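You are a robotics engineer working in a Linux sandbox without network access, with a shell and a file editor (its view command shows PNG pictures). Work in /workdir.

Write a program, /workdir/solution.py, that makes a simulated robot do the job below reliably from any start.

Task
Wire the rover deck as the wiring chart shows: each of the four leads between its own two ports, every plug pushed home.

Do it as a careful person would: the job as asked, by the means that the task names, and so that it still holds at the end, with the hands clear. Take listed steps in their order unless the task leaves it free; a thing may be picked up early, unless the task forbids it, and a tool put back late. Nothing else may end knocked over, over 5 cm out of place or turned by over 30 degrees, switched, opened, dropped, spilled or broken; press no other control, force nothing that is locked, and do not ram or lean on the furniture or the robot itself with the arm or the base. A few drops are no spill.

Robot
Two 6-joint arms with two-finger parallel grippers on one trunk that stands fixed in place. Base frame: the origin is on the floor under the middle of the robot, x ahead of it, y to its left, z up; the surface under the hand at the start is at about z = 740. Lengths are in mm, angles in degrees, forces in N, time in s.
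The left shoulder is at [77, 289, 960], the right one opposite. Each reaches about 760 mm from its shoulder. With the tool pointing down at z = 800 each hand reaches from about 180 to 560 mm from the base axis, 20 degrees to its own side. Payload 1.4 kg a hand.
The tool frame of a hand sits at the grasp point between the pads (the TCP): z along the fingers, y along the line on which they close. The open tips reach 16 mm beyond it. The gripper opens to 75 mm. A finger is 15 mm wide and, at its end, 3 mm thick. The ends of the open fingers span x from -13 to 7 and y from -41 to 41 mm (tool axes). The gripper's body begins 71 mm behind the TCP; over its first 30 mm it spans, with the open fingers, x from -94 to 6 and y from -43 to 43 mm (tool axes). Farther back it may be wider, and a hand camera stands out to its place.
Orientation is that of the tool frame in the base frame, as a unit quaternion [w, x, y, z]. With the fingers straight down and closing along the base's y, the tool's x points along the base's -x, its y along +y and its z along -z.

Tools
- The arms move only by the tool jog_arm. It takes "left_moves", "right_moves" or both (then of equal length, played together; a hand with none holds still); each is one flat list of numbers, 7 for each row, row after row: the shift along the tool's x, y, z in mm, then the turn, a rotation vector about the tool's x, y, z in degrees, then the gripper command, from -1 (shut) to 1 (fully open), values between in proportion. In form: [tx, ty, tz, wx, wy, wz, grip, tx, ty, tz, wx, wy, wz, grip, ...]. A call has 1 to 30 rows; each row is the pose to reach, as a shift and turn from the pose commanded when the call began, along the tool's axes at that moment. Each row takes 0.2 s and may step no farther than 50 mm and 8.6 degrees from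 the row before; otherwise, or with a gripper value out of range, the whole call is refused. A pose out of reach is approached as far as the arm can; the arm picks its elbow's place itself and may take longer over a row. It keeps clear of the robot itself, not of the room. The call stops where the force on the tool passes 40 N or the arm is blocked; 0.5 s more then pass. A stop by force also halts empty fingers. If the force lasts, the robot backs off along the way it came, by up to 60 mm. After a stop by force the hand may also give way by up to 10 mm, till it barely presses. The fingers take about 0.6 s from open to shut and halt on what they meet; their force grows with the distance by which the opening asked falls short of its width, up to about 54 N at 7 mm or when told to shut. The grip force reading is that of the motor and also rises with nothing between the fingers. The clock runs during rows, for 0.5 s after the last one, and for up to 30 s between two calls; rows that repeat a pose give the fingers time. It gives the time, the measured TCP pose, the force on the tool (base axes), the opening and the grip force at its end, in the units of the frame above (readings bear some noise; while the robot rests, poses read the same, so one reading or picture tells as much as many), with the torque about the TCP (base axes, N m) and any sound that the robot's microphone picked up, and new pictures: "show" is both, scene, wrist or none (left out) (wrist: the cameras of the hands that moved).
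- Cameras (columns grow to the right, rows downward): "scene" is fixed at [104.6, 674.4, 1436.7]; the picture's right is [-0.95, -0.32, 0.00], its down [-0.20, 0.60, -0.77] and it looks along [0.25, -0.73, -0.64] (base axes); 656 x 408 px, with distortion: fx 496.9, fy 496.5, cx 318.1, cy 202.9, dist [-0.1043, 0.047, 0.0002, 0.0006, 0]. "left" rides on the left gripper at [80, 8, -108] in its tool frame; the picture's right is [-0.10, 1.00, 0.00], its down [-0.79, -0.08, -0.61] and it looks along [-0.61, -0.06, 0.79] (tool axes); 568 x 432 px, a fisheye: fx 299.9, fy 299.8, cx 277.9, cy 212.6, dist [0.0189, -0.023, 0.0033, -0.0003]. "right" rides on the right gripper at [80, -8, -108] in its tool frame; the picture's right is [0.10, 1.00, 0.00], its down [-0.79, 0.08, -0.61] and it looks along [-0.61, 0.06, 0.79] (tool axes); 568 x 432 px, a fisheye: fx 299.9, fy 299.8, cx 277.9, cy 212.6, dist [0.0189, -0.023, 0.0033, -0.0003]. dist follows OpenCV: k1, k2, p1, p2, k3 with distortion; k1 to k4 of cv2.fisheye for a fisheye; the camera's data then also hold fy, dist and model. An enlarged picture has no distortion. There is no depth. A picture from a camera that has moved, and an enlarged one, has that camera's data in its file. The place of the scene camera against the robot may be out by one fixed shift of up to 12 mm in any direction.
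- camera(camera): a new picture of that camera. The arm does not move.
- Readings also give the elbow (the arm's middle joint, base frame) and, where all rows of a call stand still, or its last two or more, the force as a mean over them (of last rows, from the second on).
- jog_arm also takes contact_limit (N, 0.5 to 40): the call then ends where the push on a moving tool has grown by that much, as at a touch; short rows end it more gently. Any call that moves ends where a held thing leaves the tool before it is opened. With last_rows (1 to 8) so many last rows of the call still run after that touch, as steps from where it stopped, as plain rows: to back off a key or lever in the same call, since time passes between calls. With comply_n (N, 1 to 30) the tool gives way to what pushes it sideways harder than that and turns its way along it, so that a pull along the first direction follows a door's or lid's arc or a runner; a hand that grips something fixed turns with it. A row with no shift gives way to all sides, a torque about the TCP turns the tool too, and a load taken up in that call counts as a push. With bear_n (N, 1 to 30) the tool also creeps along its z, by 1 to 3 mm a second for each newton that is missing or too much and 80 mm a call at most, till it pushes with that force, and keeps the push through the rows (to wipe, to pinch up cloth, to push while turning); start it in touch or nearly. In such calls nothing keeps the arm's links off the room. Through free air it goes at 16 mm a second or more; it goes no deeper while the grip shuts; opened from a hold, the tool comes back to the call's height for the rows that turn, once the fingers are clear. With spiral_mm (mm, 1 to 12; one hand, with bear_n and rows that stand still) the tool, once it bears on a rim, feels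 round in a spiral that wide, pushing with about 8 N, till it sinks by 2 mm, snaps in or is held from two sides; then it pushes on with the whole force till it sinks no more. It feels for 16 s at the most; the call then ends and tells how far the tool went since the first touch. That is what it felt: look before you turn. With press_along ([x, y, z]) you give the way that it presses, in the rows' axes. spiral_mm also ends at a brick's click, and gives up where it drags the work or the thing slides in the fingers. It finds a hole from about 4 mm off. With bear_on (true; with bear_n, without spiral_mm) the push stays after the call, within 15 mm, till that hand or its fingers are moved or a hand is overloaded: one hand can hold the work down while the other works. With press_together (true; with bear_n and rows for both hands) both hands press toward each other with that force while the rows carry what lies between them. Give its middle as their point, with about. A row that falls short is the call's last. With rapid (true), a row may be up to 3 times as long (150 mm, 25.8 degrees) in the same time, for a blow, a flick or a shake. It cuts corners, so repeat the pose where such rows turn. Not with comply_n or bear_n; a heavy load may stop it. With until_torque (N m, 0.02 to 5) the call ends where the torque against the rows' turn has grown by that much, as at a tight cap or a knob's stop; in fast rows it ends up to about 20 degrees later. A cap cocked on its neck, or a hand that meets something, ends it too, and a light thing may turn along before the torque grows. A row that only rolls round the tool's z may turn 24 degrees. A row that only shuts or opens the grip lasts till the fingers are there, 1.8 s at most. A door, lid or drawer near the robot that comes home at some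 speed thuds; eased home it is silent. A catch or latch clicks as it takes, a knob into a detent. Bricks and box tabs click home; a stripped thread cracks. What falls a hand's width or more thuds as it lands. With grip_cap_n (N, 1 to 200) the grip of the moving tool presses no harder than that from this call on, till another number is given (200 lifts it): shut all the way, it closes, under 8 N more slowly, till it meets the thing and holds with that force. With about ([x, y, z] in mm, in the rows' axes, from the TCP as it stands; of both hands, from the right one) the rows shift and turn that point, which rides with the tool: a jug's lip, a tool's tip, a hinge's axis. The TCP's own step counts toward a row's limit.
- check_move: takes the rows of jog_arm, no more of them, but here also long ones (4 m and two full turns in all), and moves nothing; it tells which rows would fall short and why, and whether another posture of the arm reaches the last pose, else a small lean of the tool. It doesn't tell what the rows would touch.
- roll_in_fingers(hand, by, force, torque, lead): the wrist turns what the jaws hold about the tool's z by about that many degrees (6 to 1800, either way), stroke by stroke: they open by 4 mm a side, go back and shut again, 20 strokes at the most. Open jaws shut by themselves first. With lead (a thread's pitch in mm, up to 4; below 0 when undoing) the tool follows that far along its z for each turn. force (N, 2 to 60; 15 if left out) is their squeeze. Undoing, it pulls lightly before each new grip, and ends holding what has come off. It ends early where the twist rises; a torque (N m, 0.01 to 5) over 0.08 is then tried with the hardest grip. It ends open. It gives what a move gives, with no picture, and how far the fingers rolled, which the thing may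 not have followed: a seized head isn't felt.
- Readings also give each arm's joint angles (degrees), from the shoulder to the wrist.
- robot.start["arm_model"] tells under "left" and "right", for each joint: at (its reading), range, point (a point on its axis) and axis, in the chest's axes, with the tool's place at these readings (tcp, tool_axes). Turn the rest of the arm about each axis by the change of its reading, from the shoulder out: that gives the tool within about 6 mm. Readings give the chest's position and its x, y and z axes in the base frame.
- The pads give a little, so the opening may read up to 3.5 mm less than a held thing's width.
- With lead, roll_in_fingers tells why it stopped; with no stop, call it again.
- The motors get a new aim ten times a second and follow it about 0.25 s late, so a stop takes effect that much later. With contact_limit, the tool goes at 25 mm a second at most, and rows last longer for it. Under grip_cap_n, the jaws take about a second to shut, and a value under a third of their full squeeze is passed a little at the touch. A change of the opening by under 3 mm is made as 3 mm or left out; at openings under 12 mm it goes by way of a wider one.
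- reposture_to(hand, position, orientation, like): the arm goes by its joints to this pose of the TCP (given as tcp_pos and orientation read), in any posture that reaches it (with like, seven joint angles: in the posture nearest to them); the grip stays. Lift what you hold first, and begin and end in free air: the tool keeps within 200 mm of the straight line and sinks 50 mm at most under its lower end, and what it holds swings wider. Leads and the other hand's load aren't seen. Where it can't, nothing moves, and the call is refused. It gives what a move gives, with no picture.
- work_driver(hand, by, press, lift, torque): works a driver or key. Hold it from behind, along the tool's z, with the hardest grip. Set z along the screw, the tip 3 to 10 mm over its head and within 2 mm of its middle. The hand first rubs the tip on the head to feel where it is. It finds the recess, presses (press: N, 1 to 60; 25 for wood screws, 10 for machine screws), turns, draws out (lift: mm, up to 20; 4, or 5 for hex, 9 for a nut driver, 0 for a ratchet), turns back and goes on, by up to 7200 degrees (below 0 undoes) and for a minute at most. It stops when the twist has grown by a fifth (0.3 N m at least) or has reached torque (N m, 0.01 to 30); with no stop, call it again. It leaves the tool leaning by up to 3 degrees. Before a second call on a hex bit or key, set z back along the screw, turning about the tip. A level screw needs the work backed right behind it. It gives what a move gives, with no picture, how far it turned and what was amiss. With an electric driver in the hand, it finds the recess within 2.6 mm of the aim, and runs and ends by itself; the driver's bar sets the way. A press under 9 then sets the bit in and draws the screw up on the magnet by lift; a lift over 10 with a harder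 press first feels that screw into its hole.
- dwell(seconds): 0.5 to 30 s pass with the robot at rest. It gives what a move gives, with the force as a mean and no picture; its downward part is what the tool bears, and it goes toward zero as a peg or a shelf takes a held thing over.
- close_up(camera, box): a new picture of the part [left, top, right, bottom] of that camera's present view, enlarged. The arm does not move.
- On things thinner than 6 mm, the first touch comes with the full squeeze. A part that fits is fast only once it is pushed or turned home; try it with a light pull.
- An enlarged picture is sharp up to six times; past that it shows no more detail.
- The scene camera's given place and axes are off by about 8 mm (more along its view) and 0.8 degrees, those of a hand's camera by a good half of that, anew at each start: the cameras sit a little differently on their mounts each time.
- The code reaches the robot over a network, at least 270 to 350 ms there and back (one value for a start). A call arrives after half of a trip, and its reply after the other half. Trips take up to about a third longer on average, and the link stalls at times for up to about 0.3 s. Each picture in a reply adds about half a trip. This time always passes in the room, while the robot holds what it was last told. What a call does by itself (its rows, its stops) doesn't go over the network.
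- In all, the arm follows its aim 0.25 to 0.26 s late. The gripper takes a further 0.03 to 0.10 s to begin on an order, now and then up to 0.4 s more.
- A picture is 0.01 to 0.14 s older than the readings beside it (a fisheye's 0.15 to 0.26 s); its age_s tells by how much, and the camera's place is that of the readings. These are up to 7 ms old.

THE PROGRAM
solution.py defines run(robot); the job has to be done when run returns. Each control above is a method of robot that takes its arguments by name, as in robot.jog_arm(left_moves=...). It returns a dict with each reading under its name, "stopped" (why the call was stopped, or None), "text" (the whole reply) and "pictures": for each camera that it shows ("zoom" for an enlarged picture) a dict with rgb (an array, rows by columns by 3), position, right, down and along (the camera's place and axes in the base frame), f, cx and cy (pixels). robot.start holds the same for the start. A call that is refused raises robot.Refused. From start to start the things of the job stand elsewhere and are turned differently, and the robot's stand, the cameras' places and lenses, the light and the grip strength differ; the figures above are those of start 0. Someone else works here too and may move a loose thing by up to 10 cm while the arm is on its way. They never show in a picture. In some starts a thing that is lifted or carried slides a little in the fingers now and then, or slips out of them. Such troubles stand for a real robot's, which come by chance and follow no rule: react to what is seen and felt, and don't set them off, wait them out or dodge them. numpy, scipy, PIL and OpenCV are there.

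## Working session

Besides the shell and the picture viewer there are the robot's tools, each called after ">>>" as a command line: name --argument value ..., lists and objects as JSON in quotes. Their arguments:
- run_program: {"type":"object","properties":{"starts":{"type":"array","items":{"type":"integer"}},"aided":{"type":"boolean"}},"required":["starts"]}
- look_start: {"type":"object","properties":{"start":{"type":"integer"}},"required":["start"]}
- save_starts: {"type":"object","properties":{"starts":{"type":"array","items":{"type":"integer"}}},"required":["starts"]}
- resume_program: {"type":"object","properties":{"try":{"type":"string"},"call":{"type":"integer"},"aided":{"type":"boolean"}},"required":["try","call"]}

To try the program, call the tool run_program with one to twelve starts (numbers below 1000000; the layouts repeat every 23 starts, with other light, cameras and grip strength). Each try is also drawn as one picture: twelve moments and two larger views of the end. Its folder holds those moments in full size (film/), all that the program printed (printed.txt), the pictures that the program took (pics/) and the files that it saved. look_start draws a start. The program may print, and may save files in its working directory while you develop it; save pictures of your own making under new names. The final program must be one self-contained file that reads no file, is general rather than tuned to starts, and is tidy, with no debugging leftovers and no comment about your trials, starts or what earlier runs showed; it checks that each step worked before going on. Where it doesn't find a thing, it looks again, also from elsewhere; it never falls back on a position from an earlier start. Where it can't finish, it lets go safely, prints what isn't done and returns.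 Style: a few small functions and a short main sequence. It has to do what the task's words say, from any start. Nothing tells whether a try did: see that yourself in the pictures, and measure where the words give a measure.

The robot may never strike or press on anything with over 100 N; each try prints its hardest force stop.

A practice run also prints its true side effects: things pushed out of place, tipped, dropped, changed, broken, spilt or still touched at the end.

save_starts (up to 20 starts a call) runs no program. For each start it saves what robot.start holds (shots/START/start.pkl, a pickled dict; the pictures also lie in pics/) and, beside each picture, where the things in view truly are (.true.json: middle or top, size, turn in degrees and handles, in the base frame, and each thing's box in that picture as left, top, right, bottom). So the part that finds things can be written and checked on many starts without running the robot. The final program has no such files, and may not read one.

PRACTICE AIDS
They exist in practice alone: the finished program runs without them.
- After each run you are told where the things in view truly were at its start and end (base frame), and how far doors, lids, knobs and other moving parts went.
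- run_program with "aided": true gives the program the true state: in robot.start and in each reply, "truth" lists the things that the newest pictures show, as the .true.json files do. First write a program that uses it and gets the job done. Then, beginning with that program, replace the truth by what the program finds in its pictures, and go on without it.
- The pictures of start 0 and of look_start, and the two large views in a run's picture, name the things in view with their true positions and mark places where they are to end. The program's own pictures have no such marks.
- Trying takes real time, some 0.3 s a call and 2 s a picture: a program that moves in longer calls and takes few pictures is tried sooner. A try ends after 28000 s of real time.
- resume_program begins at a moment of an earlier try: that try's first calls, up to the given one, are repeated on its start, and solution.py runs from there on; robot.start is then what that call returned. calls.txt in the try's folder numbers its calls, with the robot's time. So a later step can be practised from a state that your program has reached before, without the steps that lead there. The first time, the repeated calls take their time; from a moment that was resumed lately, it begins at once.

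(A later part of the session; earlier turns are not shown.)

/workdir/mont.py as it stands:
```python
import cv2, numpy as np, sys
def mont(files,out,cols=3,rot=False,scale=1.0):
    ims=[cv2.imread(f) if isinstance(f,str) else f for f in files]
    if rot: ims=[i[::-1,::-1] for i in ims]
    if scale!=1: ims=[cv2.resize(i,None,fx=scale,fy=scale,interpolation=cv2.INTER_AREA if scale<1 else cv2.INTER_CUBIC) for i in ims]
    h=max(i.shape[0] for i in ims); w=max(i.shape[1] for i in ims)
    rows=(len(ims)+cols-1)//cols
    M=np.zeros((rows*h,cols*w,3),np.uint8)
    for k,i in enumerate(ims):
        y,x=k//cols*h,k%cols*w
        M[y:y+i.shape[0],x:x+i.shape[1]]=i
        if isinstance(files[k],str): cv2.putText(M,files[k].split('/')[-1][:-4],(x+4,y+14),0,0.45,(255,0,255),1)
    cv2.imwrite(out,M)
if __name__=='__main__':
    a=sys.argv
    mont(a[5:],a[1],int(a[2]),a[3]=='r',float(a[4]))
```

View /workdir/v/a.png

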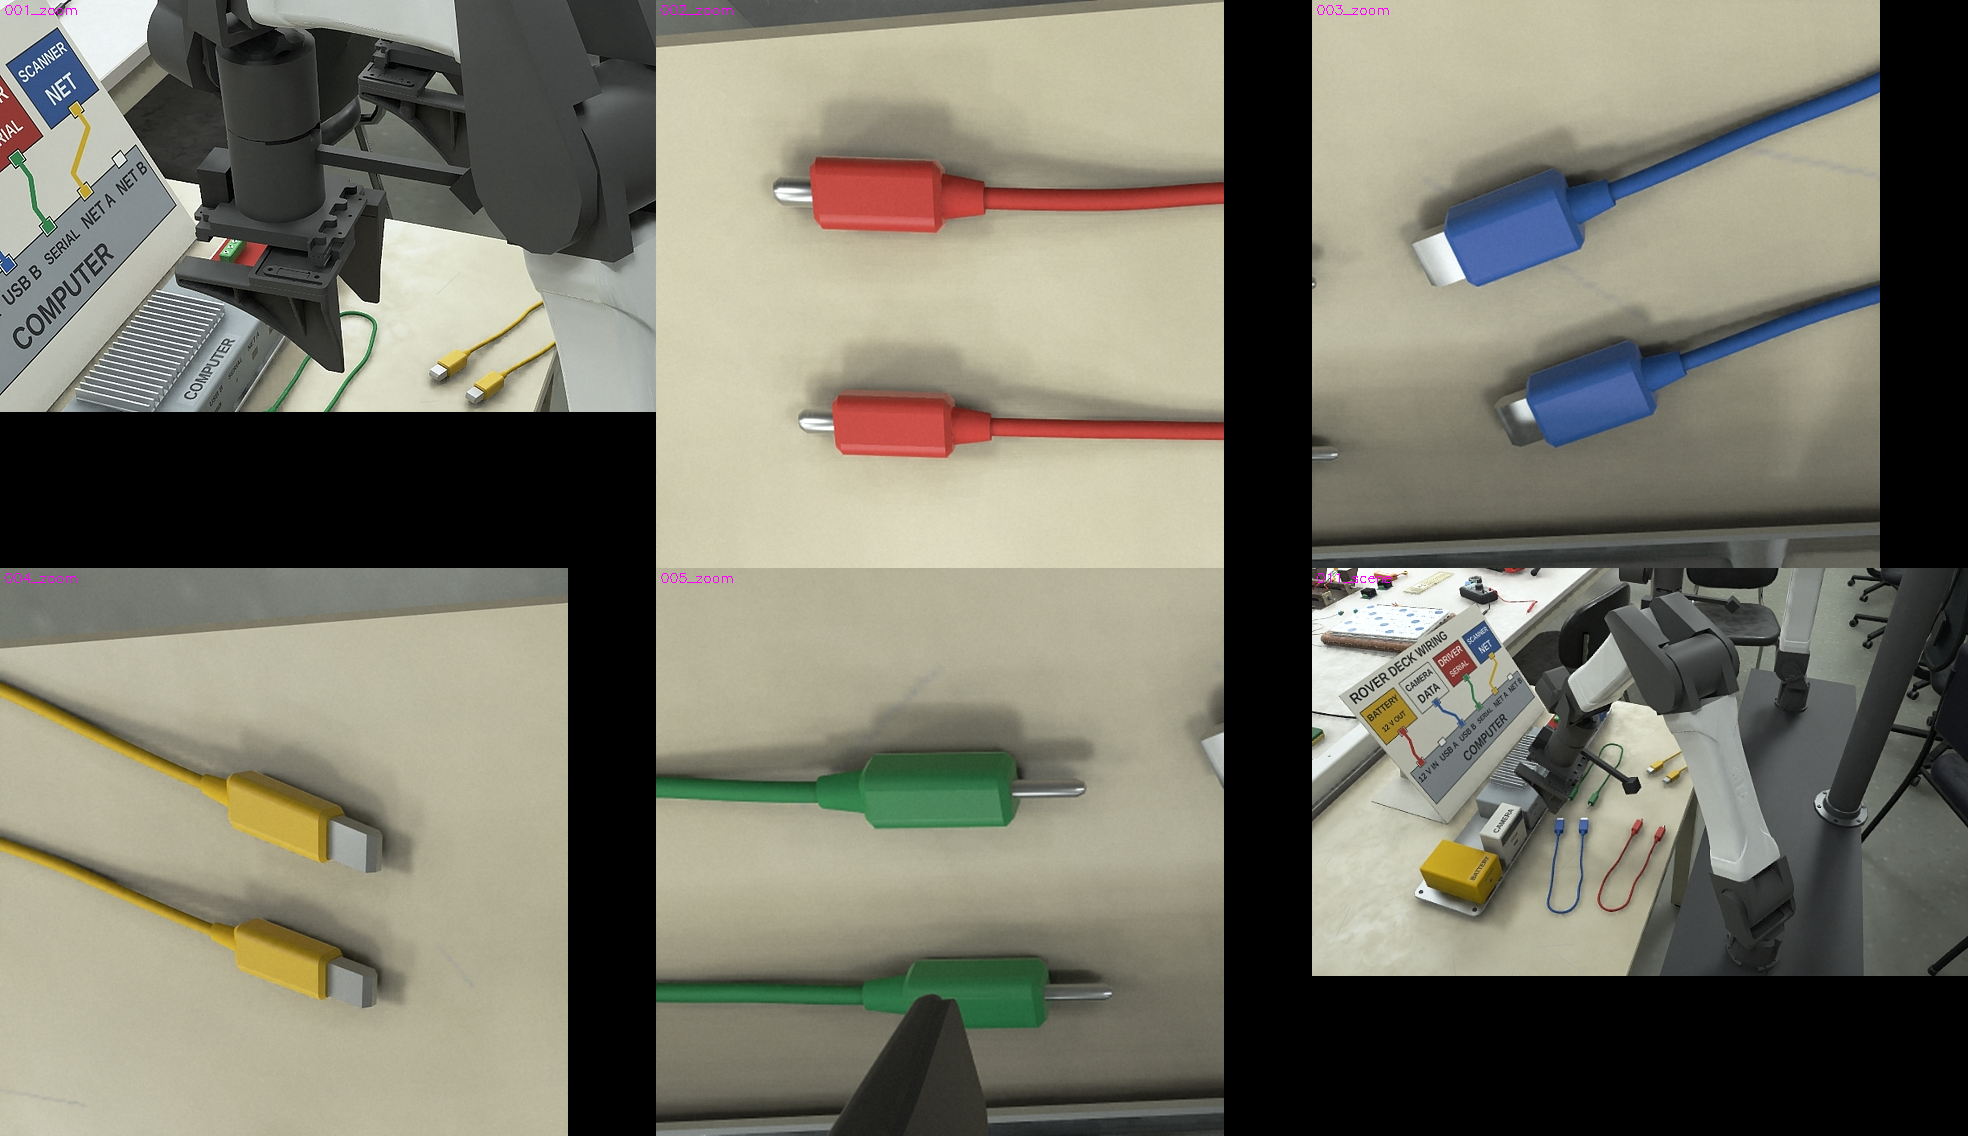

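View /workdir/v/b.png

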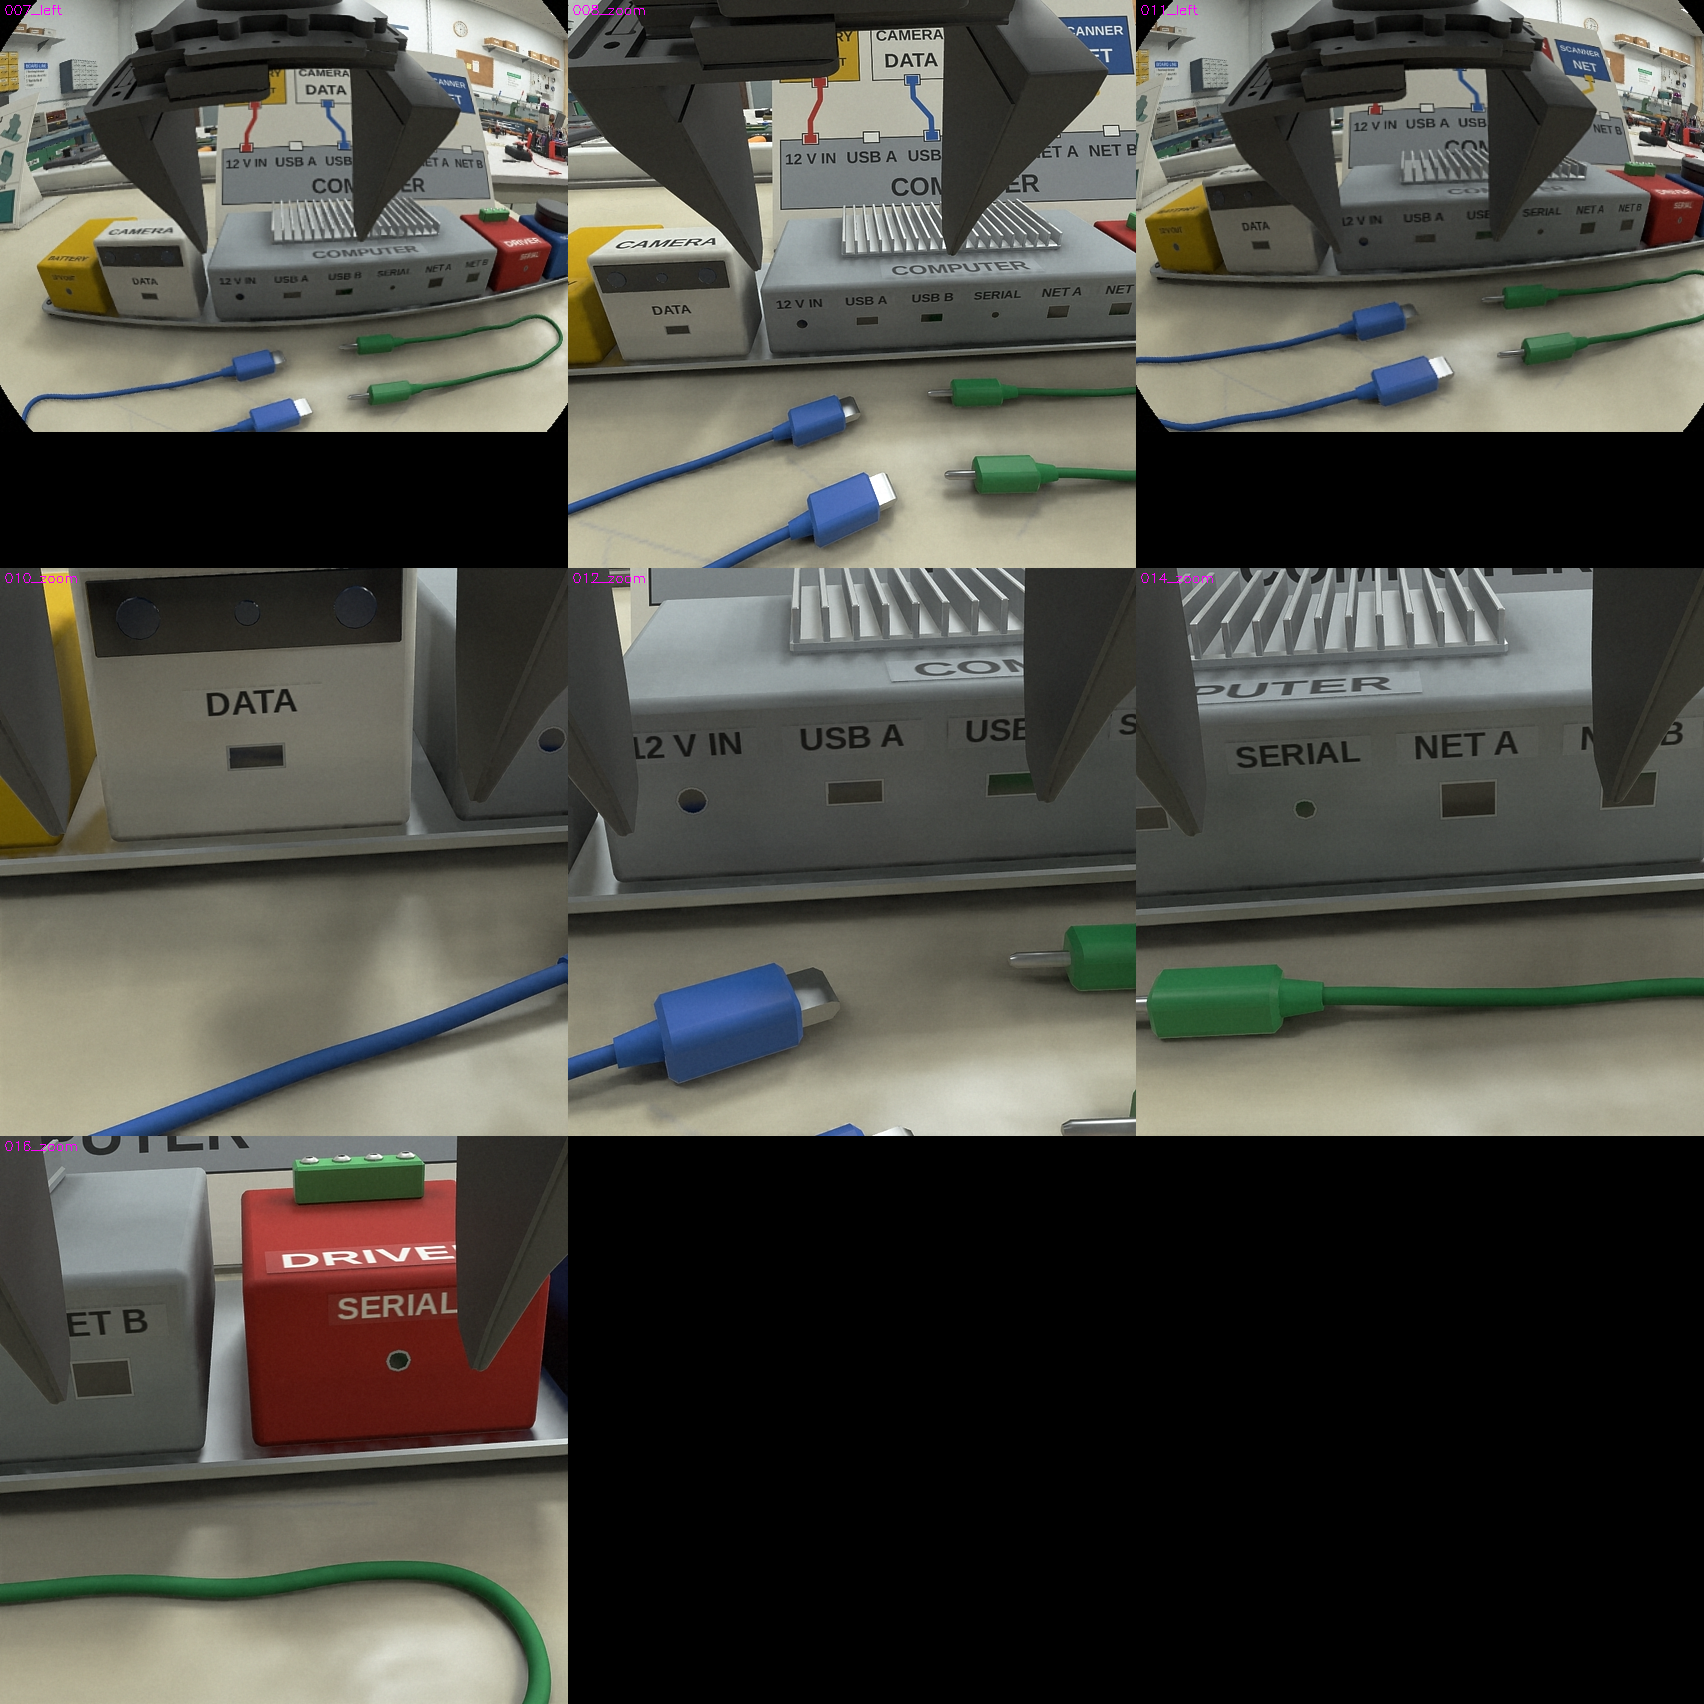

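```bash
cd /workdir; cat > lib.py <<'EOF'
import numpy as np, pickle, cv2
from scipy.spatial.transform import Rotation as Rot
np.set_printoptions(precision=2,suppress=True,linewidth=200)
LOG=[]
def quat(q): return Rot.from_quat([q[1],q[2],q[3],q[0]]).as_matrix()
def rv(w): return cv2.Rodrigues(np.radians(np.array(w,float)))[0]
def rvec(R): return Rot.from_matrix(R).as_rotvec(degrees=True)
def tool(yaw,pitch,roll=0):
    return rv([0,0,yaw])@rv([roll,0,0])@rv([0,180-pitch,0])
class Kin:
    def __init__(s,start,side):
        m=start['arm_model'][side]; J=[0,1,3,4,5,6]
        s.q0=np.array(m['at'])[J]; s.lim=np.array(m['range'])[J]
        s.pt=np.array(m['point'])[J]+start['chest position']; s.ax=np.array(m['axis'])[J]
        s.p0=np.array(m['tcp'])+start['chest position']; s.R0=np.array(m['tool_axes']).T
    def fk(s,q):
        R=np.eye(3); t=np.zeros(3); P=[];A=[]
        for p,a,d in zip(s.pt,s.ax,q-s.q0):
            P.append(R@p+t); A.append(R@a)
            r=rv(a*d); t=t+R@(p-r@p); R=R@r
        p=R@s.p0+t; A=np.array(A)
        Jm=np.vstack([np.radians(np.cross(A,p-np.array(P))).T,A.T])
        return p,R@s.R0,Jm
    def ik(s,p,R,q=None):
        q=s.q0.copy() if q is None else q.copy()
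        W=np.array([1,1,1,3,3,3.])
        for i in range(60):
            pp,RR,J=s.fk(q); e=np.r_[p-pp,rvec(R@RR.T)]*W
            if np.abs(e).max()<0.01: break
            J=J*W[:,None]; d=np.linalg.solve(J.T@J+0.02*np.eye(6),J.T@e)
            q=np.clip(q+d*min(1,15/np.abs(d).max()),*s.lim.T)
        return q,np.linalg.norm(e)
class Arm:
    def __init__(s,robot,side):
        s.robot=robot; s.side=side; s.r=robot.start; s.kin=Kin(robot.start,side)
        s.p=np.array(s.r[side+'_tcp_pos']); s.R=quat(s.r[side+'_orientation']); s.grip=1
    @property
    def pos(s): return np.array(s.r[s.side+'_tcp_pos'])
    @property
    def rot(s): return quat(s.r[s.side+'_orientation'])
    @property
    def q(s): return np.array(s.r[s.side+'_joint angles'])[[0,1,3,4,5,6]]
    def rows(s,poses,tag='',**kw):
        rows=[]
        for p,R in poses: rows+=[*(s.R.T@(p-s.p)),*rvec(s.R.T@R),s.grip]
        s.r=s.robot.jog_arm(**{s.side+'_moves':[float(x) for x in rows]},**kw)
        s.p,s.R=poses[-1]
        s.r['cmd']=(s.side,s.p,s.R); s.r['tag']=tag; LOG.append(s.r)
        qc,e=s.kin.ik(s.p,s.R,s.q); qm,e2=s.kin.ik(s.pos,s.rot,s.q)
        print(s.robot._n,tag,s.side[0],'cmd',s.p,'err',s.pos-s.p,'rot',rvec(s.rot@s.R.T),'dq',qm-qc,s.r['stopped'],'F',s.r[s.side+'_contact_force'],'w',s.r[s.side+'_grip_width'],s.r[s.side+'_grasp_force'],s.r['time'])
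        return s.r
    def go(s,p,R=None,grip=None,step=30,hold=1,**kw):
        if grip is not None: s.grip=grip
        if R is None: R=s.R
        p=np.array(p,float); d=p-s.p; w=rvec(s.R.T@R)
        n=int(max(1,np.ceil(np.linalg.norm(d)/step),np.ceil(np.linalg.norm(w)/7)))
        return s.rows([(s.p+d*i/n,s.R@rv(w*i/n)) for i in list(range(1,n+1))+[n]*hold],**kw)
    def zoom(s,box,tag='',cam=None):
        r=s.robot.close_up(camera=cam or s.side,box=[int(b) for b in box]); r['tag']=tag; r['last']={k:v for k,v in s.r.items() if k!='pictures'}; r['box']=box; r['n']=s.robot._n; r['side']=s.side; LOG.append(r); return r['pictures']['zoom']
def save(): pickle.dump(LOG,open('log.pkl','wb'))
EOF
python3 -c "
from lib import *
st=pickle.load(open('shots/0/start.pkl','rb')); K=Kin(st,'left')
for r in pickle.load(open('runs/003_start0/log.pkl','rb')):
    if 'left_tcp_pos' in r:
        q=np.array(r['left_joint angles'])[[0,1,3,4,5,6]]; p,R,J=K.fk(q); print(p-r['left_tcp_pos'],rvec(R@quat(r['left_orientation']).T))
for x in (480,520,560):
  for tilt in (20,30,40):
    print(x,tilt,[ (y,int(K.ik(np.array([x,y,780.]),tool(0,tilt))[1])) for y in range(-200,501,50)])
for p in ([300,0],[400,0],[480,0],[300,150],[450,150],[400,-100],[500,150],[250,250]):
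  for tilt in (10,30):
    print(p,tilt,[ h for h in range(-180,180,10) if K.ik(np.array([*p,760.]),tool(h,tilt))[1]<0.5][::1])
"
cat > solution.py <<'EOF'
import sys; sys.path.insert(0,'/workdir')
from lib import *
def run(robot):
    L=Arm(robot,'left'); R=Arm(robot,'right')
    # side view of left gripper from right camera
    L.go([330,120,900],tool(0,0),grip=-0.6)
    R.go([330,-110,900],tool(90,35),show='wrist')
    R.zoom([150,90,410,350],'side')
    R.go([330,-110,900],tool(90,52),grip=1,show='wrist')
    R.zoom([150,90,410,350],'side')
    R.zoom([230,150,330,250],'side')
    R.go([300,-280,950],tool(0,0))
    L.go([430,60,820],tool(0,30),grip=1)
    L.zoom([170,90,390,290],'open')
    L.go([430,60,820],tool(0,30),grip=-0.6,hold=3)
    L.zoom([170,90,390,290],'part')
    L.go([430,60,820],tool(0,30),grip=-1,hold=3)
    L.zoom([170,90,390,290],'shut')
    L.go([430,60,820],tool(0,30),grip=1,hold=3)
    c=np.array([430,60,820.])
    for ax in (2,1,0):
        for d in (2,4,6,8,10,12,10,8,6,4,2,0,-2,-4,0):
            L.go(c+np.eye(3)[ax]*d,tag='hyst')
            if ax==2 or d in (0,12,-4): L.zoom([200,100,360,260],'hyst')
    save()
EOF
```

```text
[0.12 0.01 0.14] [ 0.09 -0.11  0.05]
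[0.36 0.24 0.57] [-0.05 -0.11 -0.06]
[-0.1  -0.22 -0.14] [-0.03 -0.05  0.06]
[-0.49  0.57 -0.24] [ 0.08  0.02 -0.02]
[-0.05  0.5   0.15] [0.03 0.01 0.01]
[ 0.1  -0.17  0.72] [-0.06 -0.06 -0.05]
480 20 [(-200, 66), (-150, 36), (-100, 13), (-50, 0), (0, 0), (50, 0), (100, 0), (150, 0), (200, 0), (250, 0), (300, 0), (350, 0), (400, 0), (450, 0), (500, 0)]
480 30 [(-200, 45), (-150, 19), (-100, 0), (-50, 0), (0, 0), (50, 0), (100, 0), (150, 0), (200, 0), (250, 0), (300, 0), (350, 0), (400, 0), (450, 0), (500, 0)]
480 40 [(-200, 29), (-150, 0), (-100, 0), (-50, 0), (0, 0), (50, 0), (100, 0), (150, 0), (200, 0), (250, 0), (300, 0), (350, 0), (400, 0), (450, 0), (500, 0)]
520 20 [(-200, 72), (-150, 55), (-100, 30), (-50, 9), (0, 0), (50, 0), (100, 0), (150, 0), (200, 0), (250, 0), (300, 0), (350, 0), (400, 0), (450, 0), (500, 0)]
520 30 [(-200, 61), (-150, 34), (-100, 11), (-50, 0), (0, 0), (50, 0), (100, 0), (150, 0), (200, 0), (250, 0), (300, 0), (350, 0), (400, 0), (450, 0), (500, 0)]
520 40 [(-200, 45), (-150, 17), (-100, 0), (-50, 0), (0, 0), (50, 0), (100, 0), (150, 0), (200, 0), (250, 0), (300, 0), (350, 0), (400, 0), (450, 0), (500, 0)]
560 20 [(-200, 94), (-150, 67), (-100, 51), (-50, 29), (0, 11), (50, 0), (100, 0), (150, 0), (200, 0), (250, 0), (300, 0), (350, 0), (400, 0), (450, 0), (500, 0)]
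560 30 [(-200, 73), (-150, 53), (-100, 28), (-50, 7), (0, 0), (50, 0), (100, 0), (150, 0), (200, 0), (250, 0), (300, 0), (350, 0), (400, 0), (450, 0), (500, 0)]
560 40 [(-200, 59), (-150, 34), (-100, 9), (-50, 0), (0, 0), (50, 0), (100, 0), (150, 0), (200, 0), (250, 0), (300, 0), (350, 0), (400, 0), (450, 0), (500, 0)]
[300, 0] 10 [-170, -160, -150, -140, -130, -120, -110, -100, -90, -80, -70, -60, -50, -40, -30, -20, -10, 0, 10, 20, 30, 40, 50, 60]
[300, 0] 30 [-160, -150, -140, -130, -120, -110, -100, -90, -80, -70, -60, -50, -40, -30, -20, -10, 0, 10, 20, 30, 40, 50]
[400, 0] 10 [-160, -150, -140, -130, -120, -110, -100, -90, -80, -70, -60, -50, -40, -30, -20, -10, 0, 10, 20, 30, 40, 50, 60, 70]
[400, 0] 30 [-150, -140, -130, -120, -110, -100, -90, -80, -70, -60, -50, -40, -30, -20, -10, 0, 10, 20, 30, 40, 50, 60]
[480, 0] 10 [-150, -140, -130, -120, -110, -100, -90, -80, -70, -60, -50, -40, -30, -20, -10, 0, 10, 20, 30, 40, 50, 60, 70, 80]
[480, 0] 30 [-130, -120, -110, -100, -90, -80, -70, -60, -50, -40, -30, -20, -10, 0, 10, 20, 30, 40, 50, 60]
[300, 150] 10 [-150, -140, -130, -120, -110, -100, -90, -80, -70, -60, -50, -40, -30, -20, -10, 0, 10, 20, 30, 40, 50, 60, 70, 80]
[300, 150] 30 [-130, -120, -110, -100, -90, -80, -70, -60, -50, -40, -30, -20, -10, 0, 10, 20, 30, 40, 50, 60, 70]
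[450, 150] 10 [-140, -130, -120, -110, -100, -90, -80, -70, -60, -50, -40, -30, -20, -10, 0, 10, 20, 30, 40, 50, 60, 70, 80, 90]
[450, 150] 30 [-130, -120, -110, -100, -90, -80, -70, -60, -50, -40, -30, -20, -10, 0, 10, 20, 30, 40, 50, 60, 70, 80]
[400, -100] 10 [-160, -150, -140, -130, -120, -110, -100, -90, -80, -70, -60, -50, -40, -30, -20, -10, 0, 10, 20, 30, 40, 50, 60]
[400, -100] 30 [-140, -130, -120, -110, -100, -90, -80, -70, -60, -50, -40, -30, -20, -10, 0, 10, 20, 30, 40]
[500, 150] 10 [-130, -120, -110, -100, -90, -80, -70, -60, -50, -40, -30, -20, -10, 0, 10, 20, 30, 40, 50, 60, 70, 80, 90, 100]
[500, 150] 30 [-120, -110, -100, -90, -80, -70, -60, -50, -40, -30, -20, -10, 0, 10, 20, 30, 40, 50, 60, 70, 80, 90]
[250, 250] 10 [-130, -120, -110, -100, -90, -80, -70, -60, -50, -40, -30, -20, -10, 0, 10, 20, 30, 40, 50, 60, 70, 80, 90, 100]
[250, 250] 30 [-110, -100, -90, -80, -70, -60, -50, -40, -30, -20, -10, 0, 10, 20, 30, 40, 50, 60, 70, 80]
```

>>> run_program --starts '[0]'

```text
start 0: the program ran to its end; ended at 95 s after 82 calls; force stops 0; side effects: none; picture: runs/004_start0/film.png
truly, at the start (base frame, mm): red deck lead middle [283.0, 155.0, 743.0]; red plug middle [250.0, 48.0, 746.0], turned 175.0 degrees; red plug middle [296.0, 44.0, 746.0], turned 175.0 degrees; blue deck lead middle [380.0, 186.0, 743.0]; blue plug middle [393.0, 76.0, 746.0], turned -161.0 degrees; blue plug middle [436.0, 90.0, 746.0], turned -161.0 degrees; green deck lead middle [422.0, -109.0, 743.0]; green plug middle [403.0, 4.0, 746.0], turned -2.0 degrees; green plug middle [449.0, 2.0, 746.0], turned -2.0 degrees; yellow deck lead middle [237.0, -233.0, 742.0]; yellow plug middle [270.0, -115.0, 747.0], turned -26.0 degrees; yellow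 plug middle [311.0, -135.0, 747.0], turned -26.0 degrees
truly, at the end (base frame, mm): red deck lead middle [283.0, 155.0, 743.0]; red plug middle [250.0, 48.0, 746.0], turned 175.0 degrees; red plug middle [296.0, 44.0, 746.0], turned 175.0 degrees; blue deck lead middle [380.0, 186.0, 743.0]; blue plug middle [393.0, 76.0, 746.0], turned -161.0 degrees; blue plug middle [436.0, 90.0, 746.0], turned -161.0 degrees; green deck lead middle [422.0, -109.0, 743.0]; green plug middle [403.0, 4.0, 746.0], turned -2.0 degrees; green plug middle [449.0, 2.0, 746.0], turned -2.0 degrees; yellow deck lead middle [237.0, -233.0, 742.0]; yellow plug middle [270.0, -115.0, 747.0], turned -26.0 degrees; yellow plug middle [311.0, -135.0, 747.0], turned -26.0 degrees; wiring chart middle [739.0, -59.0, 873.0], turned -91.0 degrees
60. 820.] err [ 2.1 -2.8  4.2] rot [-0.52 -0.38 -0.26] dq [ 0.04 -0.27 -0.5   0.11 -0.27 -0.12] None F [-0.3, -1.3, 1.0] w 75.0 0.1 72.5
65 hyst l cmd [432.  60. 820.] err [ 0.8 -2.1  4.1] rot [-0.55 -0.27 -0.15] dq [ 0.04 -0.47 -0.17  0.11 -0.3   0.03] None F [-0.8, 0.3, 1.1] w 75.0 0.0 74.4
66 hyst l cmd [434.  60. 820.] err [-0.8 -1.9  3.9] rot [-0.44 -0.27 -0.12] dq [ 0.19 -0.66  0.17  0.05 -0.15  0.16] None F [-2.8, 2.0, -0.4] w 75.0 0.1 75.8
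67 hyst l cmd [436.  60. 820.] err [-1.3 -2.7  3.2] rot [-0.55 -0.38 -0.15] dq [ 0.31 -0.66  0.41 -0.3  -0.13  0.25] None F [-3.0, 1.2, -0.1] w 75.0 0.0 77.0
68 hyst l cmd [438.  60. 820.] err [-1.9 -2.5  3.3] rot [-0.47 -0.38 -0.01] dq [ 0.37 -0.74  0.49 -0.22  0.01  0.42] None F [-3.3, 1.5, 1.4] w 75.0 0.0 78.3
69 hyst l cmd [440.  60. 820.] err [-1.5 -2.8  2.9] rot [-0.61 -0.6   0.07] dq [ 0.39 -0.75  0.7  -0.66  0.07  0.5 ] None F [-2.8, 1.2, 0.1] w 75.0 0.1 79.6
70 hyst l cmd [442.  60. 820.] err [-0.8 -2.1  4.4] rot [-0.64 -0.74  0.18] dq [ 0.28 -0.95  0.71 -0.59  0.12  0.48] None F [-3.2, 0.8, 1.2] w 75.0 0.1 81.0
72 hyst l cmd [440.  60. 820.] err [ 1.1 -2.2  4.1] rot [-0.64 -0.74  0.18] dq [ 0.14 -0.63  0.25 -0.49  0.06  0.35] None F [-1.9, 1.8, 0.0] w 75.0 0.0 82.7
73 hyst l cmd [438.  60. 820.] err [ 2.8 -3.1  4.3] rot [-0.61 -0.74  0.07] dq [ 0.1  -0.3  -0.35 -0.26  0.02  0.19] None F [0.5, -0.3, 0.3] w 75.0 0.1 84.1
74 hyst l cmd [436.  60. 820.] err [ 2.1 -1.7  2.2] rot [-0.36 -0.27  0.02] dq [-0.03 -0.01 -0.44  0.04 -0.13  0.05] None F [1.7, -1.3, 0.3] w 75.0 0.0 85.4
75 hyst l cmd [434.  60. 820.] err [ 2.2 -1.8  1.1] rot [-0.19 -0.13 -0.17] dq [-0.03  0.24 -0.63  0.12 -0.15 -0.15] None F [1.9, -1.6, -0.7] w 75.0 0.0 86.7
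76 hyst l cmd [432.  60. 820.] err [ 1.1  0.6 -1.9] rot [ 0.14  0.45 -0.08] dq [-0.23  0.57 -0.58  0.39 -0.27 -0.23] None F [2.2, -0.4, 0.7] w 75.0 0.0 88.0
77 hyst l cmd [430.  60. 820.] err [ 0.6  0.9 -3.8] rot [ 0.39  0.68 -0.13] dq [-0.2   0.88 -0.67  0.49 -0.22 -0.28] None F [1.8, -1.4, -0.5] w 75.0 0.1 89.4
79 hyst l cmd [428.  60. 820.] err [-0.7  2.3 -6.1] rot [ 0.56  1.04 -0.32] dq [-0.3   1.01 -0.39  0.39 -0.41 -0.52] None F [1.8, -0.5, -0.4] w 75.0 0.1 91.2
80 hyst l cmd [426.  60. 820.] err [ 0.4  0.9 -5.9] rot [ 0.56  1.04 -0.32] dq [-0.23  1.31 -0.93  0.65 -0.39 -0.46] None F [3.3, -1.3, -0.8] w 75.0 0.2 92.5
82 hyst l cmd [430.  60. 820.] err [-3.1  1.8 -6.1] rot [ 0.67  1.04 -0.29] dq [-0.    0.77 -0.01  0.4  -0.19 -0.25] None F [-0.1, -0.5, -0.6] w 75.0 0.0 94.4
```

```bash
cd /workdir; head -42 runs/004_start0/printed.txt | cut -c1-170; P=runs/004_start0/pics; python3 mont.py v/a.png 3 r 1 $(ls $P/*_zoom.png | head -6)
```

```text
2  l cmd [330. 120. 900.] err [ 0.3 -3.2  6. ] rot [-0.57 -0.46  0.23] dq [ 0.27 -0.57 -0.68  0.57 -0.26  0.5 ] None F [-1.6, 0.0, 1.1] w 14.6 0.0 1.5
3  r cmd [ 330. -110.  900.] err [ 0.3 -1.2  2.7] rot [-0.2  -0.29 -0.43] dq [-0.03 -0.55 -0.07  0.28  0.42  0.34] None F [-0.4, 0.3, 1.4] w 75.0 0.1 5.4
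5  r cmd [ 330. -110.  900.] err [-0.1 -0.9 -1.9] rot [-0.72  0.39 -0.44] dq [ 0.15  0.18 -0.05  0.08  0.74  0.52] None F [2.9, 1.0, 0.6] w 75.0 0.0 7.7
8  r cmd [ 300. -280.  950.] err [-0.9  3.1 -0.4] rot [ 0.57 -0.34  0.8 ] dq [ 0.44 -0.48  0.54 -0.44 -0.55 -0.36] None F [-2.1, 0.2, -0.6] w 75.0 0.0 13.1
9  l cmd [430.  60. 820.] err [ 2.2 -2.2  8. ] rot [-0.55 -0.02 -0.15] dq [-0.13 -0.56 -1.13  1.34 -0.51 -0.07] None F [0.4, 0.5, 0.1] w 75.0 0.0 15.2
11  l cmd [430.  60. 820.] err [ 2.1 -2.1  7.5] rot [-0.47 -0.02 -0.01] dq [-0.09 -0.49 -1.15  1.36 -0.38  0.07] None F [-0.7, 0.1, 1.0] w 14.6 0.0 17.9
13  l cmd [430.  60. 820.] err [ 1.7 -2.4  6.9] rot [-0.44  0.09 -0.12] dq [-0.05 -0.39 -1.17  1.39 -0.44  0.02] None F [-0.2, 0.4, 0.8] w 0.0 41.5 20.4
15  l cmd [430.  60. 820.] err [ 1.6 -2.5  6.7] rot [-0.44  0.09 -0.12] dq [-0.03 -0.37 -1.15  1.35 -0.44  0.04] None F [-0.8, 1.0, 1.7] w 75.0 0.2 23.1
16 hyst l cmd [430.  60. 822.] err [ 1.6 -2.4  4.8] rot [-0.44  0.09 -0.12] dq [-0.04 -0.17 -0.98  0.97 -0.44  0.03] None F [0.0, -0.2, 0.9] w 75.0 0.1 24.3
18 hyst l cmd [430.  60. 824.] err [ 1.6 -2.2  2.9] rot [-0.36  0.09  0.02] dq [-0.02  0.07 -0.88  0.71 -0.32  0.15] None F [0.0, -0.2, 0.4] w 75.0 0.0 26.2
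20 hyst l cmd [430.  60. 826.] err [ 1.5 -2.3  0.9] rot [-0.36  0.09  0.02] dq [-0.    0.29 -0.7   0.32 -0.31  0.17] None F [1.3, 0.5, -0.3] w 75.0 0.1 27.9
22 hyst l cmd [430.  60. 828.] err [ 1.1 -1.7 -1. ] rot [-0.22  0.2  -0.06] dq [-0.03  0.47 -0.54  0.12 -0.31  0.05] None F [0.6, -0.4, -0.5] w 75.0 0.0 29.9
24 hyst l cmd [430.  60. 830.] err [ 0.2 -0.9 -3.3] rot [-0.11  0.34 -0.03] dq [-0.04  0.61 -0.22 -0.16 -0.29  0.06] None F [0.1, -1.2, -1.5] w 75.0 0.1 31.8
26 hyst l cmd [430.  60. 832.] err [ 0.  -1.1 -5.1] rot [-0.11  0.45 -0.03] dq [-0.03  0.85 -0.17 -0.34 -0.35  0.11] None F [2.4, -1.2, -1.0] w 75.0 0.0 33.6
28 hyst l cmd [430.  60. 830.] err [ 0.2 -0.9 -3.2] rot [-0.11  0.45 -0.03] dq [-0.06  0.65 -0.35  0.02 -0.36  0.07] None F [0.6, -0.1, -1.1] w 75.0 0.0 35.4
30 hyst l cmd [430.  60. 828.] err [ 0.2 -0.7 -1.3] rot [-0.11  0.45 -0.03] dq [-0.09  0.42 -0.48  0.37 -0.38  0.05] None F [0.9, -0.8, -0.3] w 75.0 0.1 37.3
32 hyst l cmd [430.  60. 826.] err [-0.8 -0.5 -0.2] rot [ 0.03  0.45 -0.11] dq [ 0.01  0.18 -0.39  0.59 -0.26  0.02] None F [2.5, -1.7, 0.0] w 75.0 0.1 39.2
34 hyst l cmd [430.  60. 824.] err [-0.6 -0.6  1.3] rot [-0.11  0.45 -0.03] dq [-0.03  0.01 -0.49  0.82 -0.35  0.1 ] None F [1.4, -0.6, -0.4] w 75.0 0.1 41.0
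36 hyst l cmd [430.  60. 822.] err [ 0.6 -1.2  3.6] rot [-0.22  0.2  -0.06] dq [-0.04 -0.18 -0.71  0.93 -0.31  0.04] None F [0.1, -0.8, 1.6] w 75.0 0.1 42.8
38 hyst l cmd [430.  60. 820.] err [ 0.5 -1.4  5.3] rot [-0.33  0.09 -0.09] dq [-0.02 -0.46 -0.65  1.   -0.34  0.04] None F [0.8, -0.5, 0.9] w 75.0 0.1 44.7
40 hyst l cmd [430.  60. 818.] err [ 1.9 -1.9  7.3] rot [-0.47 -0.27 -0.01] dq [-0.03 -0.65 -0.75  0.92 -0.22  0.06] None F [-1.0, -0.1, 0.5] w 75.0 0.0 46.7
42 hyst l cmd [430.  60. 816.] err [ 1.5 -2.   8. ] rot [-0.58 -0.27 -0.04] dq [-0.03 -0.83 -0.63  0.92 -0.31  0.07] None F [0.1, 0.3, 1.8] w 75.0 0.0 48.5
44 hyst l cmd [430.  60. 820.] err [ 1.6 -1.8  4.1] rot [-0.47 -0.27 -0.01] dq [-0.02 -0.34 -0.4   0.27 -0.21  0.07] None F [0.6, 0.7, -0.1] w 75.0 0.1 50.5
46 hyst l cmd [430.  62. 820.] err [ 1.7 -2.6  3.6] rot [-0.47 -0.27 -0.01] dq [ 0.06 -0.18 -0.54  0.27 -0.18  0.15] None F [0.9, -1.8, 0.2] w 75.0 0.1 52.3
47 hyst l cmd [430.  64. 820.] err [ 1.2 -3.9  2.8] rot [-0.47 -0.13 -0.01] dq [ 0.22  0.05 -0.76  0.43 -0.19  0.34] None F [0.9, -1.3, 0.3] w 75.0 0.1 53.6
48 hyst l cmd [430.  66. 820.] err [-0.6 -3.3  0.5] rot [-0.14  0.2   0.08] dq [ 0.34  0.28 -0.67  0.62 -0.03  0.5 ] None F [1.8, -1.9, 1.7] w 75.0 0.0 54.9
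49 hyst l cmd [430.  68. 820.] err [-2.5 -1.8 -1.9] rot [0.22 0.57 0.06] dq [ 0.36  0.42 -0.4   0.7   0.04  0.47] None F [0.8, -2.1, -0.4] w 75.0 0.0 56.2
50 hyst l cmd [430.  70. 820.] err [-2.3 -1.3 -3. ] rot [0.44 0.68 0.12] dq [ 0.34  0.67 -0.56  0.83  0.16  0.45] None F [2.1, -2.7, -0.7] w 75.0 0.0 57.6
51 hyst l cmd [430.  72. 820.] err [-2.4 -1.9 -3.8] rot [0.55 0.82 0.15] dq [ 0.43  0.92 -0.82  1.04  0.22  0.55] None F [1.6, -2.1, 0.1] w 75.0 0.1 58.9
53 hyst l cmd [430.  70. 820.] err [-2.2 -0.1 -3.8] rot [0.55 0.68 0.15] dq [ 0.23  0.69 -0.38  0.66  0.21  0.34] None F [1.5, -1.0, -0.6] w 75.0 0.1 60.7
54 hyst l cmd [430.  68. 820.] err [-2.9  1.2 -3.8] rot [0.44 0.68 0.12] dq [0.1  0.39 0.11 0.37 0.06 0.22] None F [-0.2, -0.2, -0.9] w 75.0 0.1 62.0
55 hyst l cmd [430.  66. 820.] err [-3.5  2.  -3.7] rot [0.47 0.68 0.01] dq [0.06 0.2  0.4  0.24 0.02 0.07] None F [-1.4, 1.3, -0.3] w 75.0 0.0 63.3
56 hyst l cmd [430.  64. 820.] err [-1.6  2.3 -2. ] rot [ 0.25  0.34 -0.05] dq [-0.14 -0.01  0.42 -0.04 -0.08 -0.18] None F [-1.5, 1.7, -0.6] w 75.0 0.0 64.7
57 hyst l cmd [430.  62. 820.] err [-0.2  2.7 -0.6] rot [ 0.06  0.2  -0.22] dq [-0.34 -0.18  0.4  -0.17 -0.3  -0.5 ] None F [-1.0, 1.3, 0.2] w 75.0 0.0 66.0
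58 hyst l cmd [430.  60. 820.] err [-0.6  2.3  0.1] rot [-0.02  0.09 -0.36] dq [-0.28 -0.38  0.58 -0.32 -0.33 -0.57] None F [-2.5, 2.6, -0.1] w 75.0 0.2 67.2
60 hyst l cmd [430.  58. 820.] err [0.1 1.1 2.2] rot [-0.27 -0.27 -0.31] dq [-0.19 -0.64  0.6  -0.47 -0.26 -0.44] None F [-1.1, 1.5, -0.1] w 75.0 0.1 69.1
61 hyst l cmd [430.  56. 820.] err [1.9 0.3 4.1] rot [-0.49 -0.27 -0.37] dq [-0.32 -0.6   0.05 -0.13 -0.51 -0.55] None F [-3.2, 3.5, -0.2] w 75.0 0.0 70.5
63 hyst l cmd [430.  60. 820.] err [ 2.1 -2.8  4.2] rot [-0.52 -0.38 -0.26] dq [ 0.04 -0.27 -0.5   0.11 -0.27 -0.12] None F [-0.3, -1.3, 1.0] w 75.0 0.1 72.5
65 hyst l cmd [432.  60. 820.] err [ 0.8 -2.1  4.1] rot [-0.55 -0.27 -0.15] dq [ 0.04 -0.47 -0.17  0.11 -0.3   0.03] None F [-0.8, 0.3, 1.1] w 75.0 0.0 74.4
66 hyst l cmd [434.  60. 820.] err [-0.8 -1.9  3.9] rot [-0.44 -0.27 -0.12] dq [ 0.19 -0.66  0.17  0.05 -0.15  0.16] None F [-2.8, 2.0, -0.4] w 75.0 0.1 75.8
67 hyst l cmd [436.  60. 820.] err [-1.3 -2.7  3.2] rot [-0.55 -0.38 -0.15] dq [ 0.31 -0.66  0.41 -0.3  -0.13  0.25] None F [-3.0, 1.2, -0.1] w 75.0 0.0 77.0
68 hyst l cmd [438.  60. 820.] err [-1.9 -2.5  3.3] rot [-0.47 -0.38 -0.01] dq [ 0.37 -0.74  0.49 -0.22  0.01  0.42] None F [-3.3, 1.5, 1.4] w 75.0 0.0 78.3
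```

View /workdir/v/a.png

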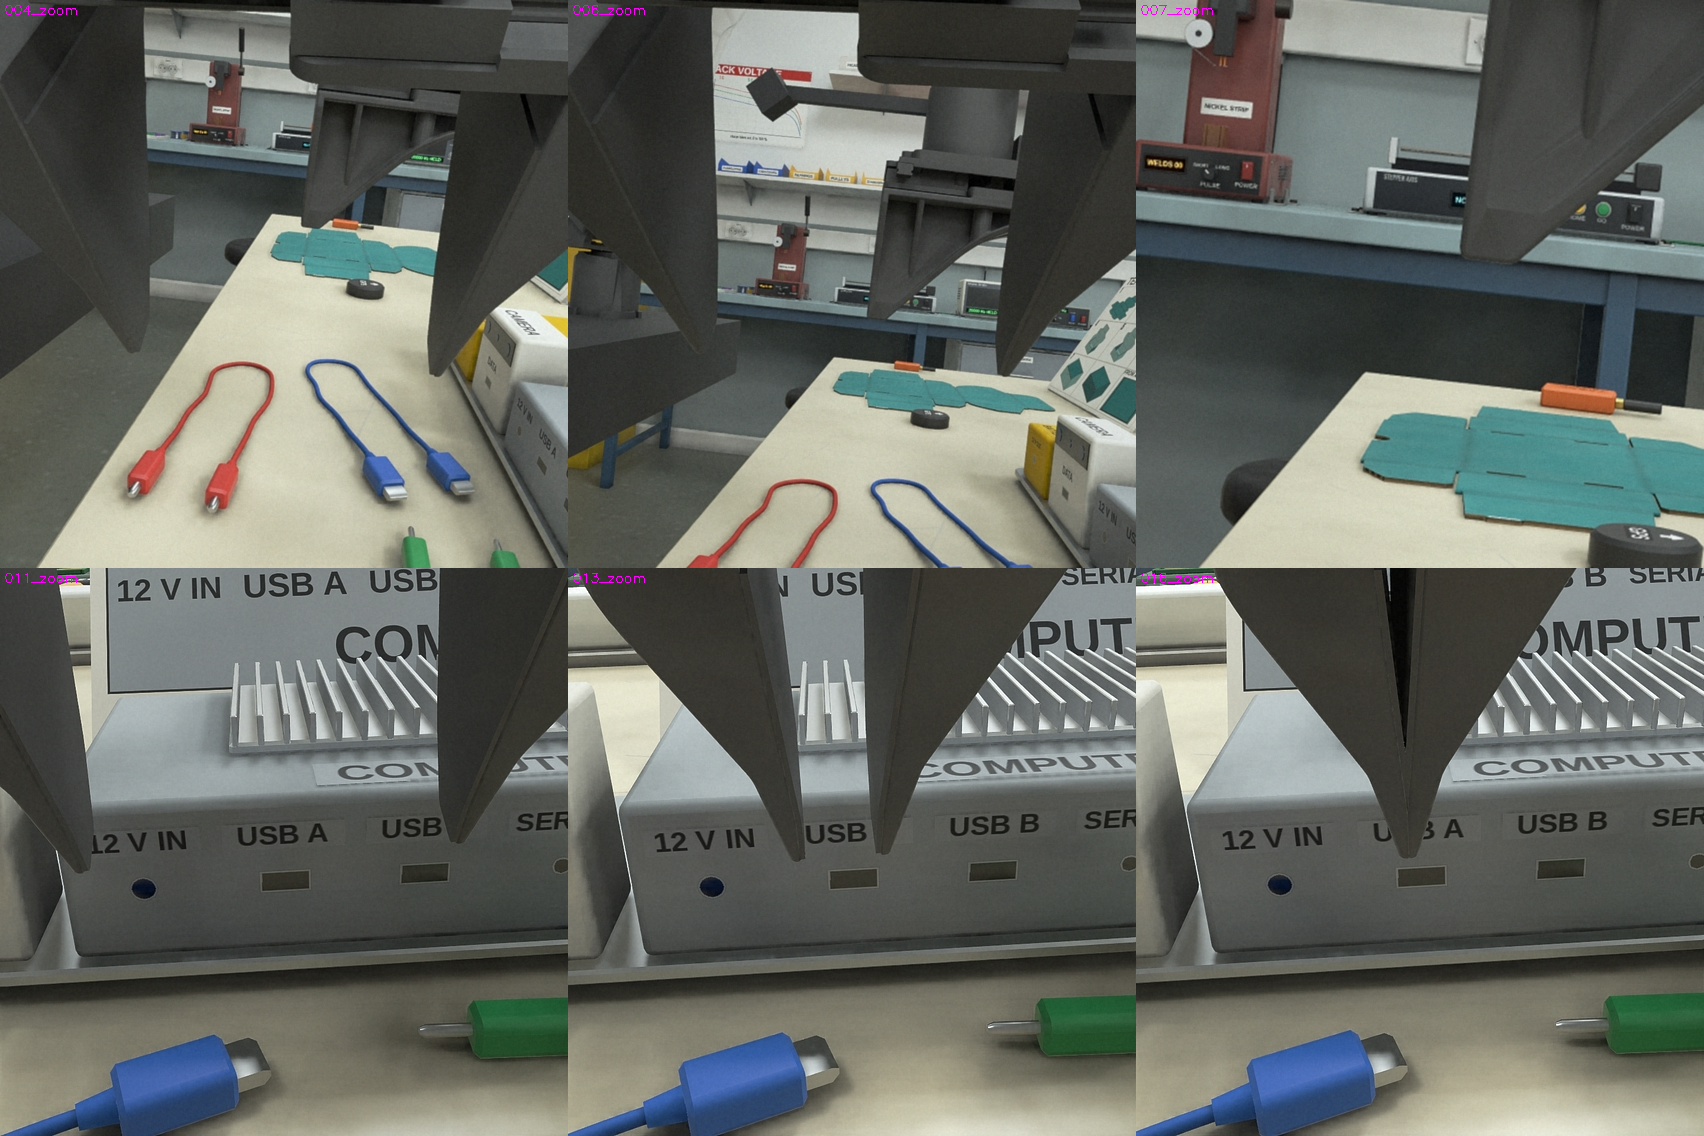

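```bash
cd /workdir; python3 - <<'EOF'
import re
s=open('lib.py').read()
s=s.replace("LOG=[]\n","LOG=[]\ndef log(*a):\n    with open('log.txt','a') as f: print(*a,file=f)\n")
s=s.replace("        print(s.robot._n,tag","        log(s.robot._n,tag")
open('lib.py','w').write(s)
EOF
cat > solution.py <<'EOF'
import sys; sys.path.insert(0,'/workdir')
from lib import *
def run(robot):
    L=Arm(robot,'left'); R=Arm(robot,'right')
    for A,O,s in ((L,R,1),(R,L,-1)):
        O.go([300,-s*300,950],tool(0,0))
        for y in (230,170,110,50,-10):
            for (x,z,yaw,t) in ((450,830,0,42),(430,850,-s*25,25),(440,850,s*20,30)):
                A.go([x,s*y-10,z],tool(yaw,t),grip=1)
                A.zoom([140,10,420,290] if t==42 else [150,50,410,310],'cal')
        A.go([380,s*50,950],tool(0,20)); A.zoom([100,20,468,380],'cal')
        A.go([300,s*50,900],tool(0,30)); A.zoom([100,20,468,380],'cal')
    R.go([300,-300,950],tool(0,0))
    L.go([430,60,850],tool(0,40),grip=-1)
    L.go([460,60,780])
    for x in range(465,560,8):
        r=L.go([x,60,780],tag='push',hold=2)
        L.zoom([150,60,410,320],'push')
        if r['stopped'] or np.linalg.norm(r['left_contact_force'])>25: break
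    L.go([440,60,790],step=10)
    L.zoom([150,60,410,320],'push')
    L.go([400,60,900])
    save()
EOF
```

```text
(no output)
```

>>> run_program --starts '[0]'

```text
start 0: the program ran to its end; ended at 126 s after 90 calls; force stops 0; side effects: none; picture: runs/005_start0/film.png
truly, at the start (base frame, mm): red deck lead middle [283.0, 155.0, 743.0]; red plug middle [250.0, 48.0, 746.0], turned 175.0 degrees; red plug middle [296.0, 44.0, 746.0], turned 175.0 degrees; blue deck lead middle [380.0, 186.0, 743.0]; blue plug middle [393.0, 76.0, 746.0], turned -161.0 degrees; blue plug middle [436.0, 90.0, 746.0], turned -161.0 degrees; green deck lead middle [422.0, -109.0, 743.0]; green plug middle [403.0, 4.0, 746.0], turned -2.0 degrees; green plug middle [449.0, 2.0, 746.0], turned -2.0 degrees; yellow deck lead middle [237.0, -233.0, 742.0]; yellow plug middle [270.0, -115.0, 747.0], turned -26.0 degrees; yellow plug middle [311.0, -135.0, 747.0], turned -26.0 degrees
truly, at the end (base frame, mm): red deck lead middle [283.0, 155.0, 743.0]; red plug middle [250.0, 48.0, 746.0], turned 175.0 degrees; red plug middle [296.0, 44.0, 746.0], turned 175.0 degrees; blue deck lead middle [380.0, 186.0, 743.0]; blue plug middle [393.0, 76.0, 746.0], turned -161.0 degrees; blue plug middle [436.0, 90.0, 746.0], turned -161.0 degrees; green deck lead middle [422.0, -109.0, 743.0]; green plug middle [403.0, 4.0, 746.0], turned -2.0 degrees; green plug middle [449.0, 2.0, 746.0], turned -2.0 degrees; yellow deck lead middle [237.0, -233.0, 742.0]; yellow plug middle [270.0, -115.0, 747.0], turned -26.0 degrees; yellow plug middle [311.0, -135.0, 747.0], turned -26.0 degrees; wiring chart middle [739.0, -59.0, 873.0], turned -91.0 degrees
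truly, parts that move: teal mailer right inner wall turns from 90 (shut) to 0 (open) degrees: 0 at the start, 0 to 0 on the way, 0 at the end; teal mailer right wall top turns from 90 (shut) to 0 (open) degrees: 0 at the start, 0 to 0 on the way, 0 at the end; teal mailer right outer wall turns from 90 (shut) to 0 (open) degrees: -0 at the start, -0 to -0 on the way, -0 at the end
```

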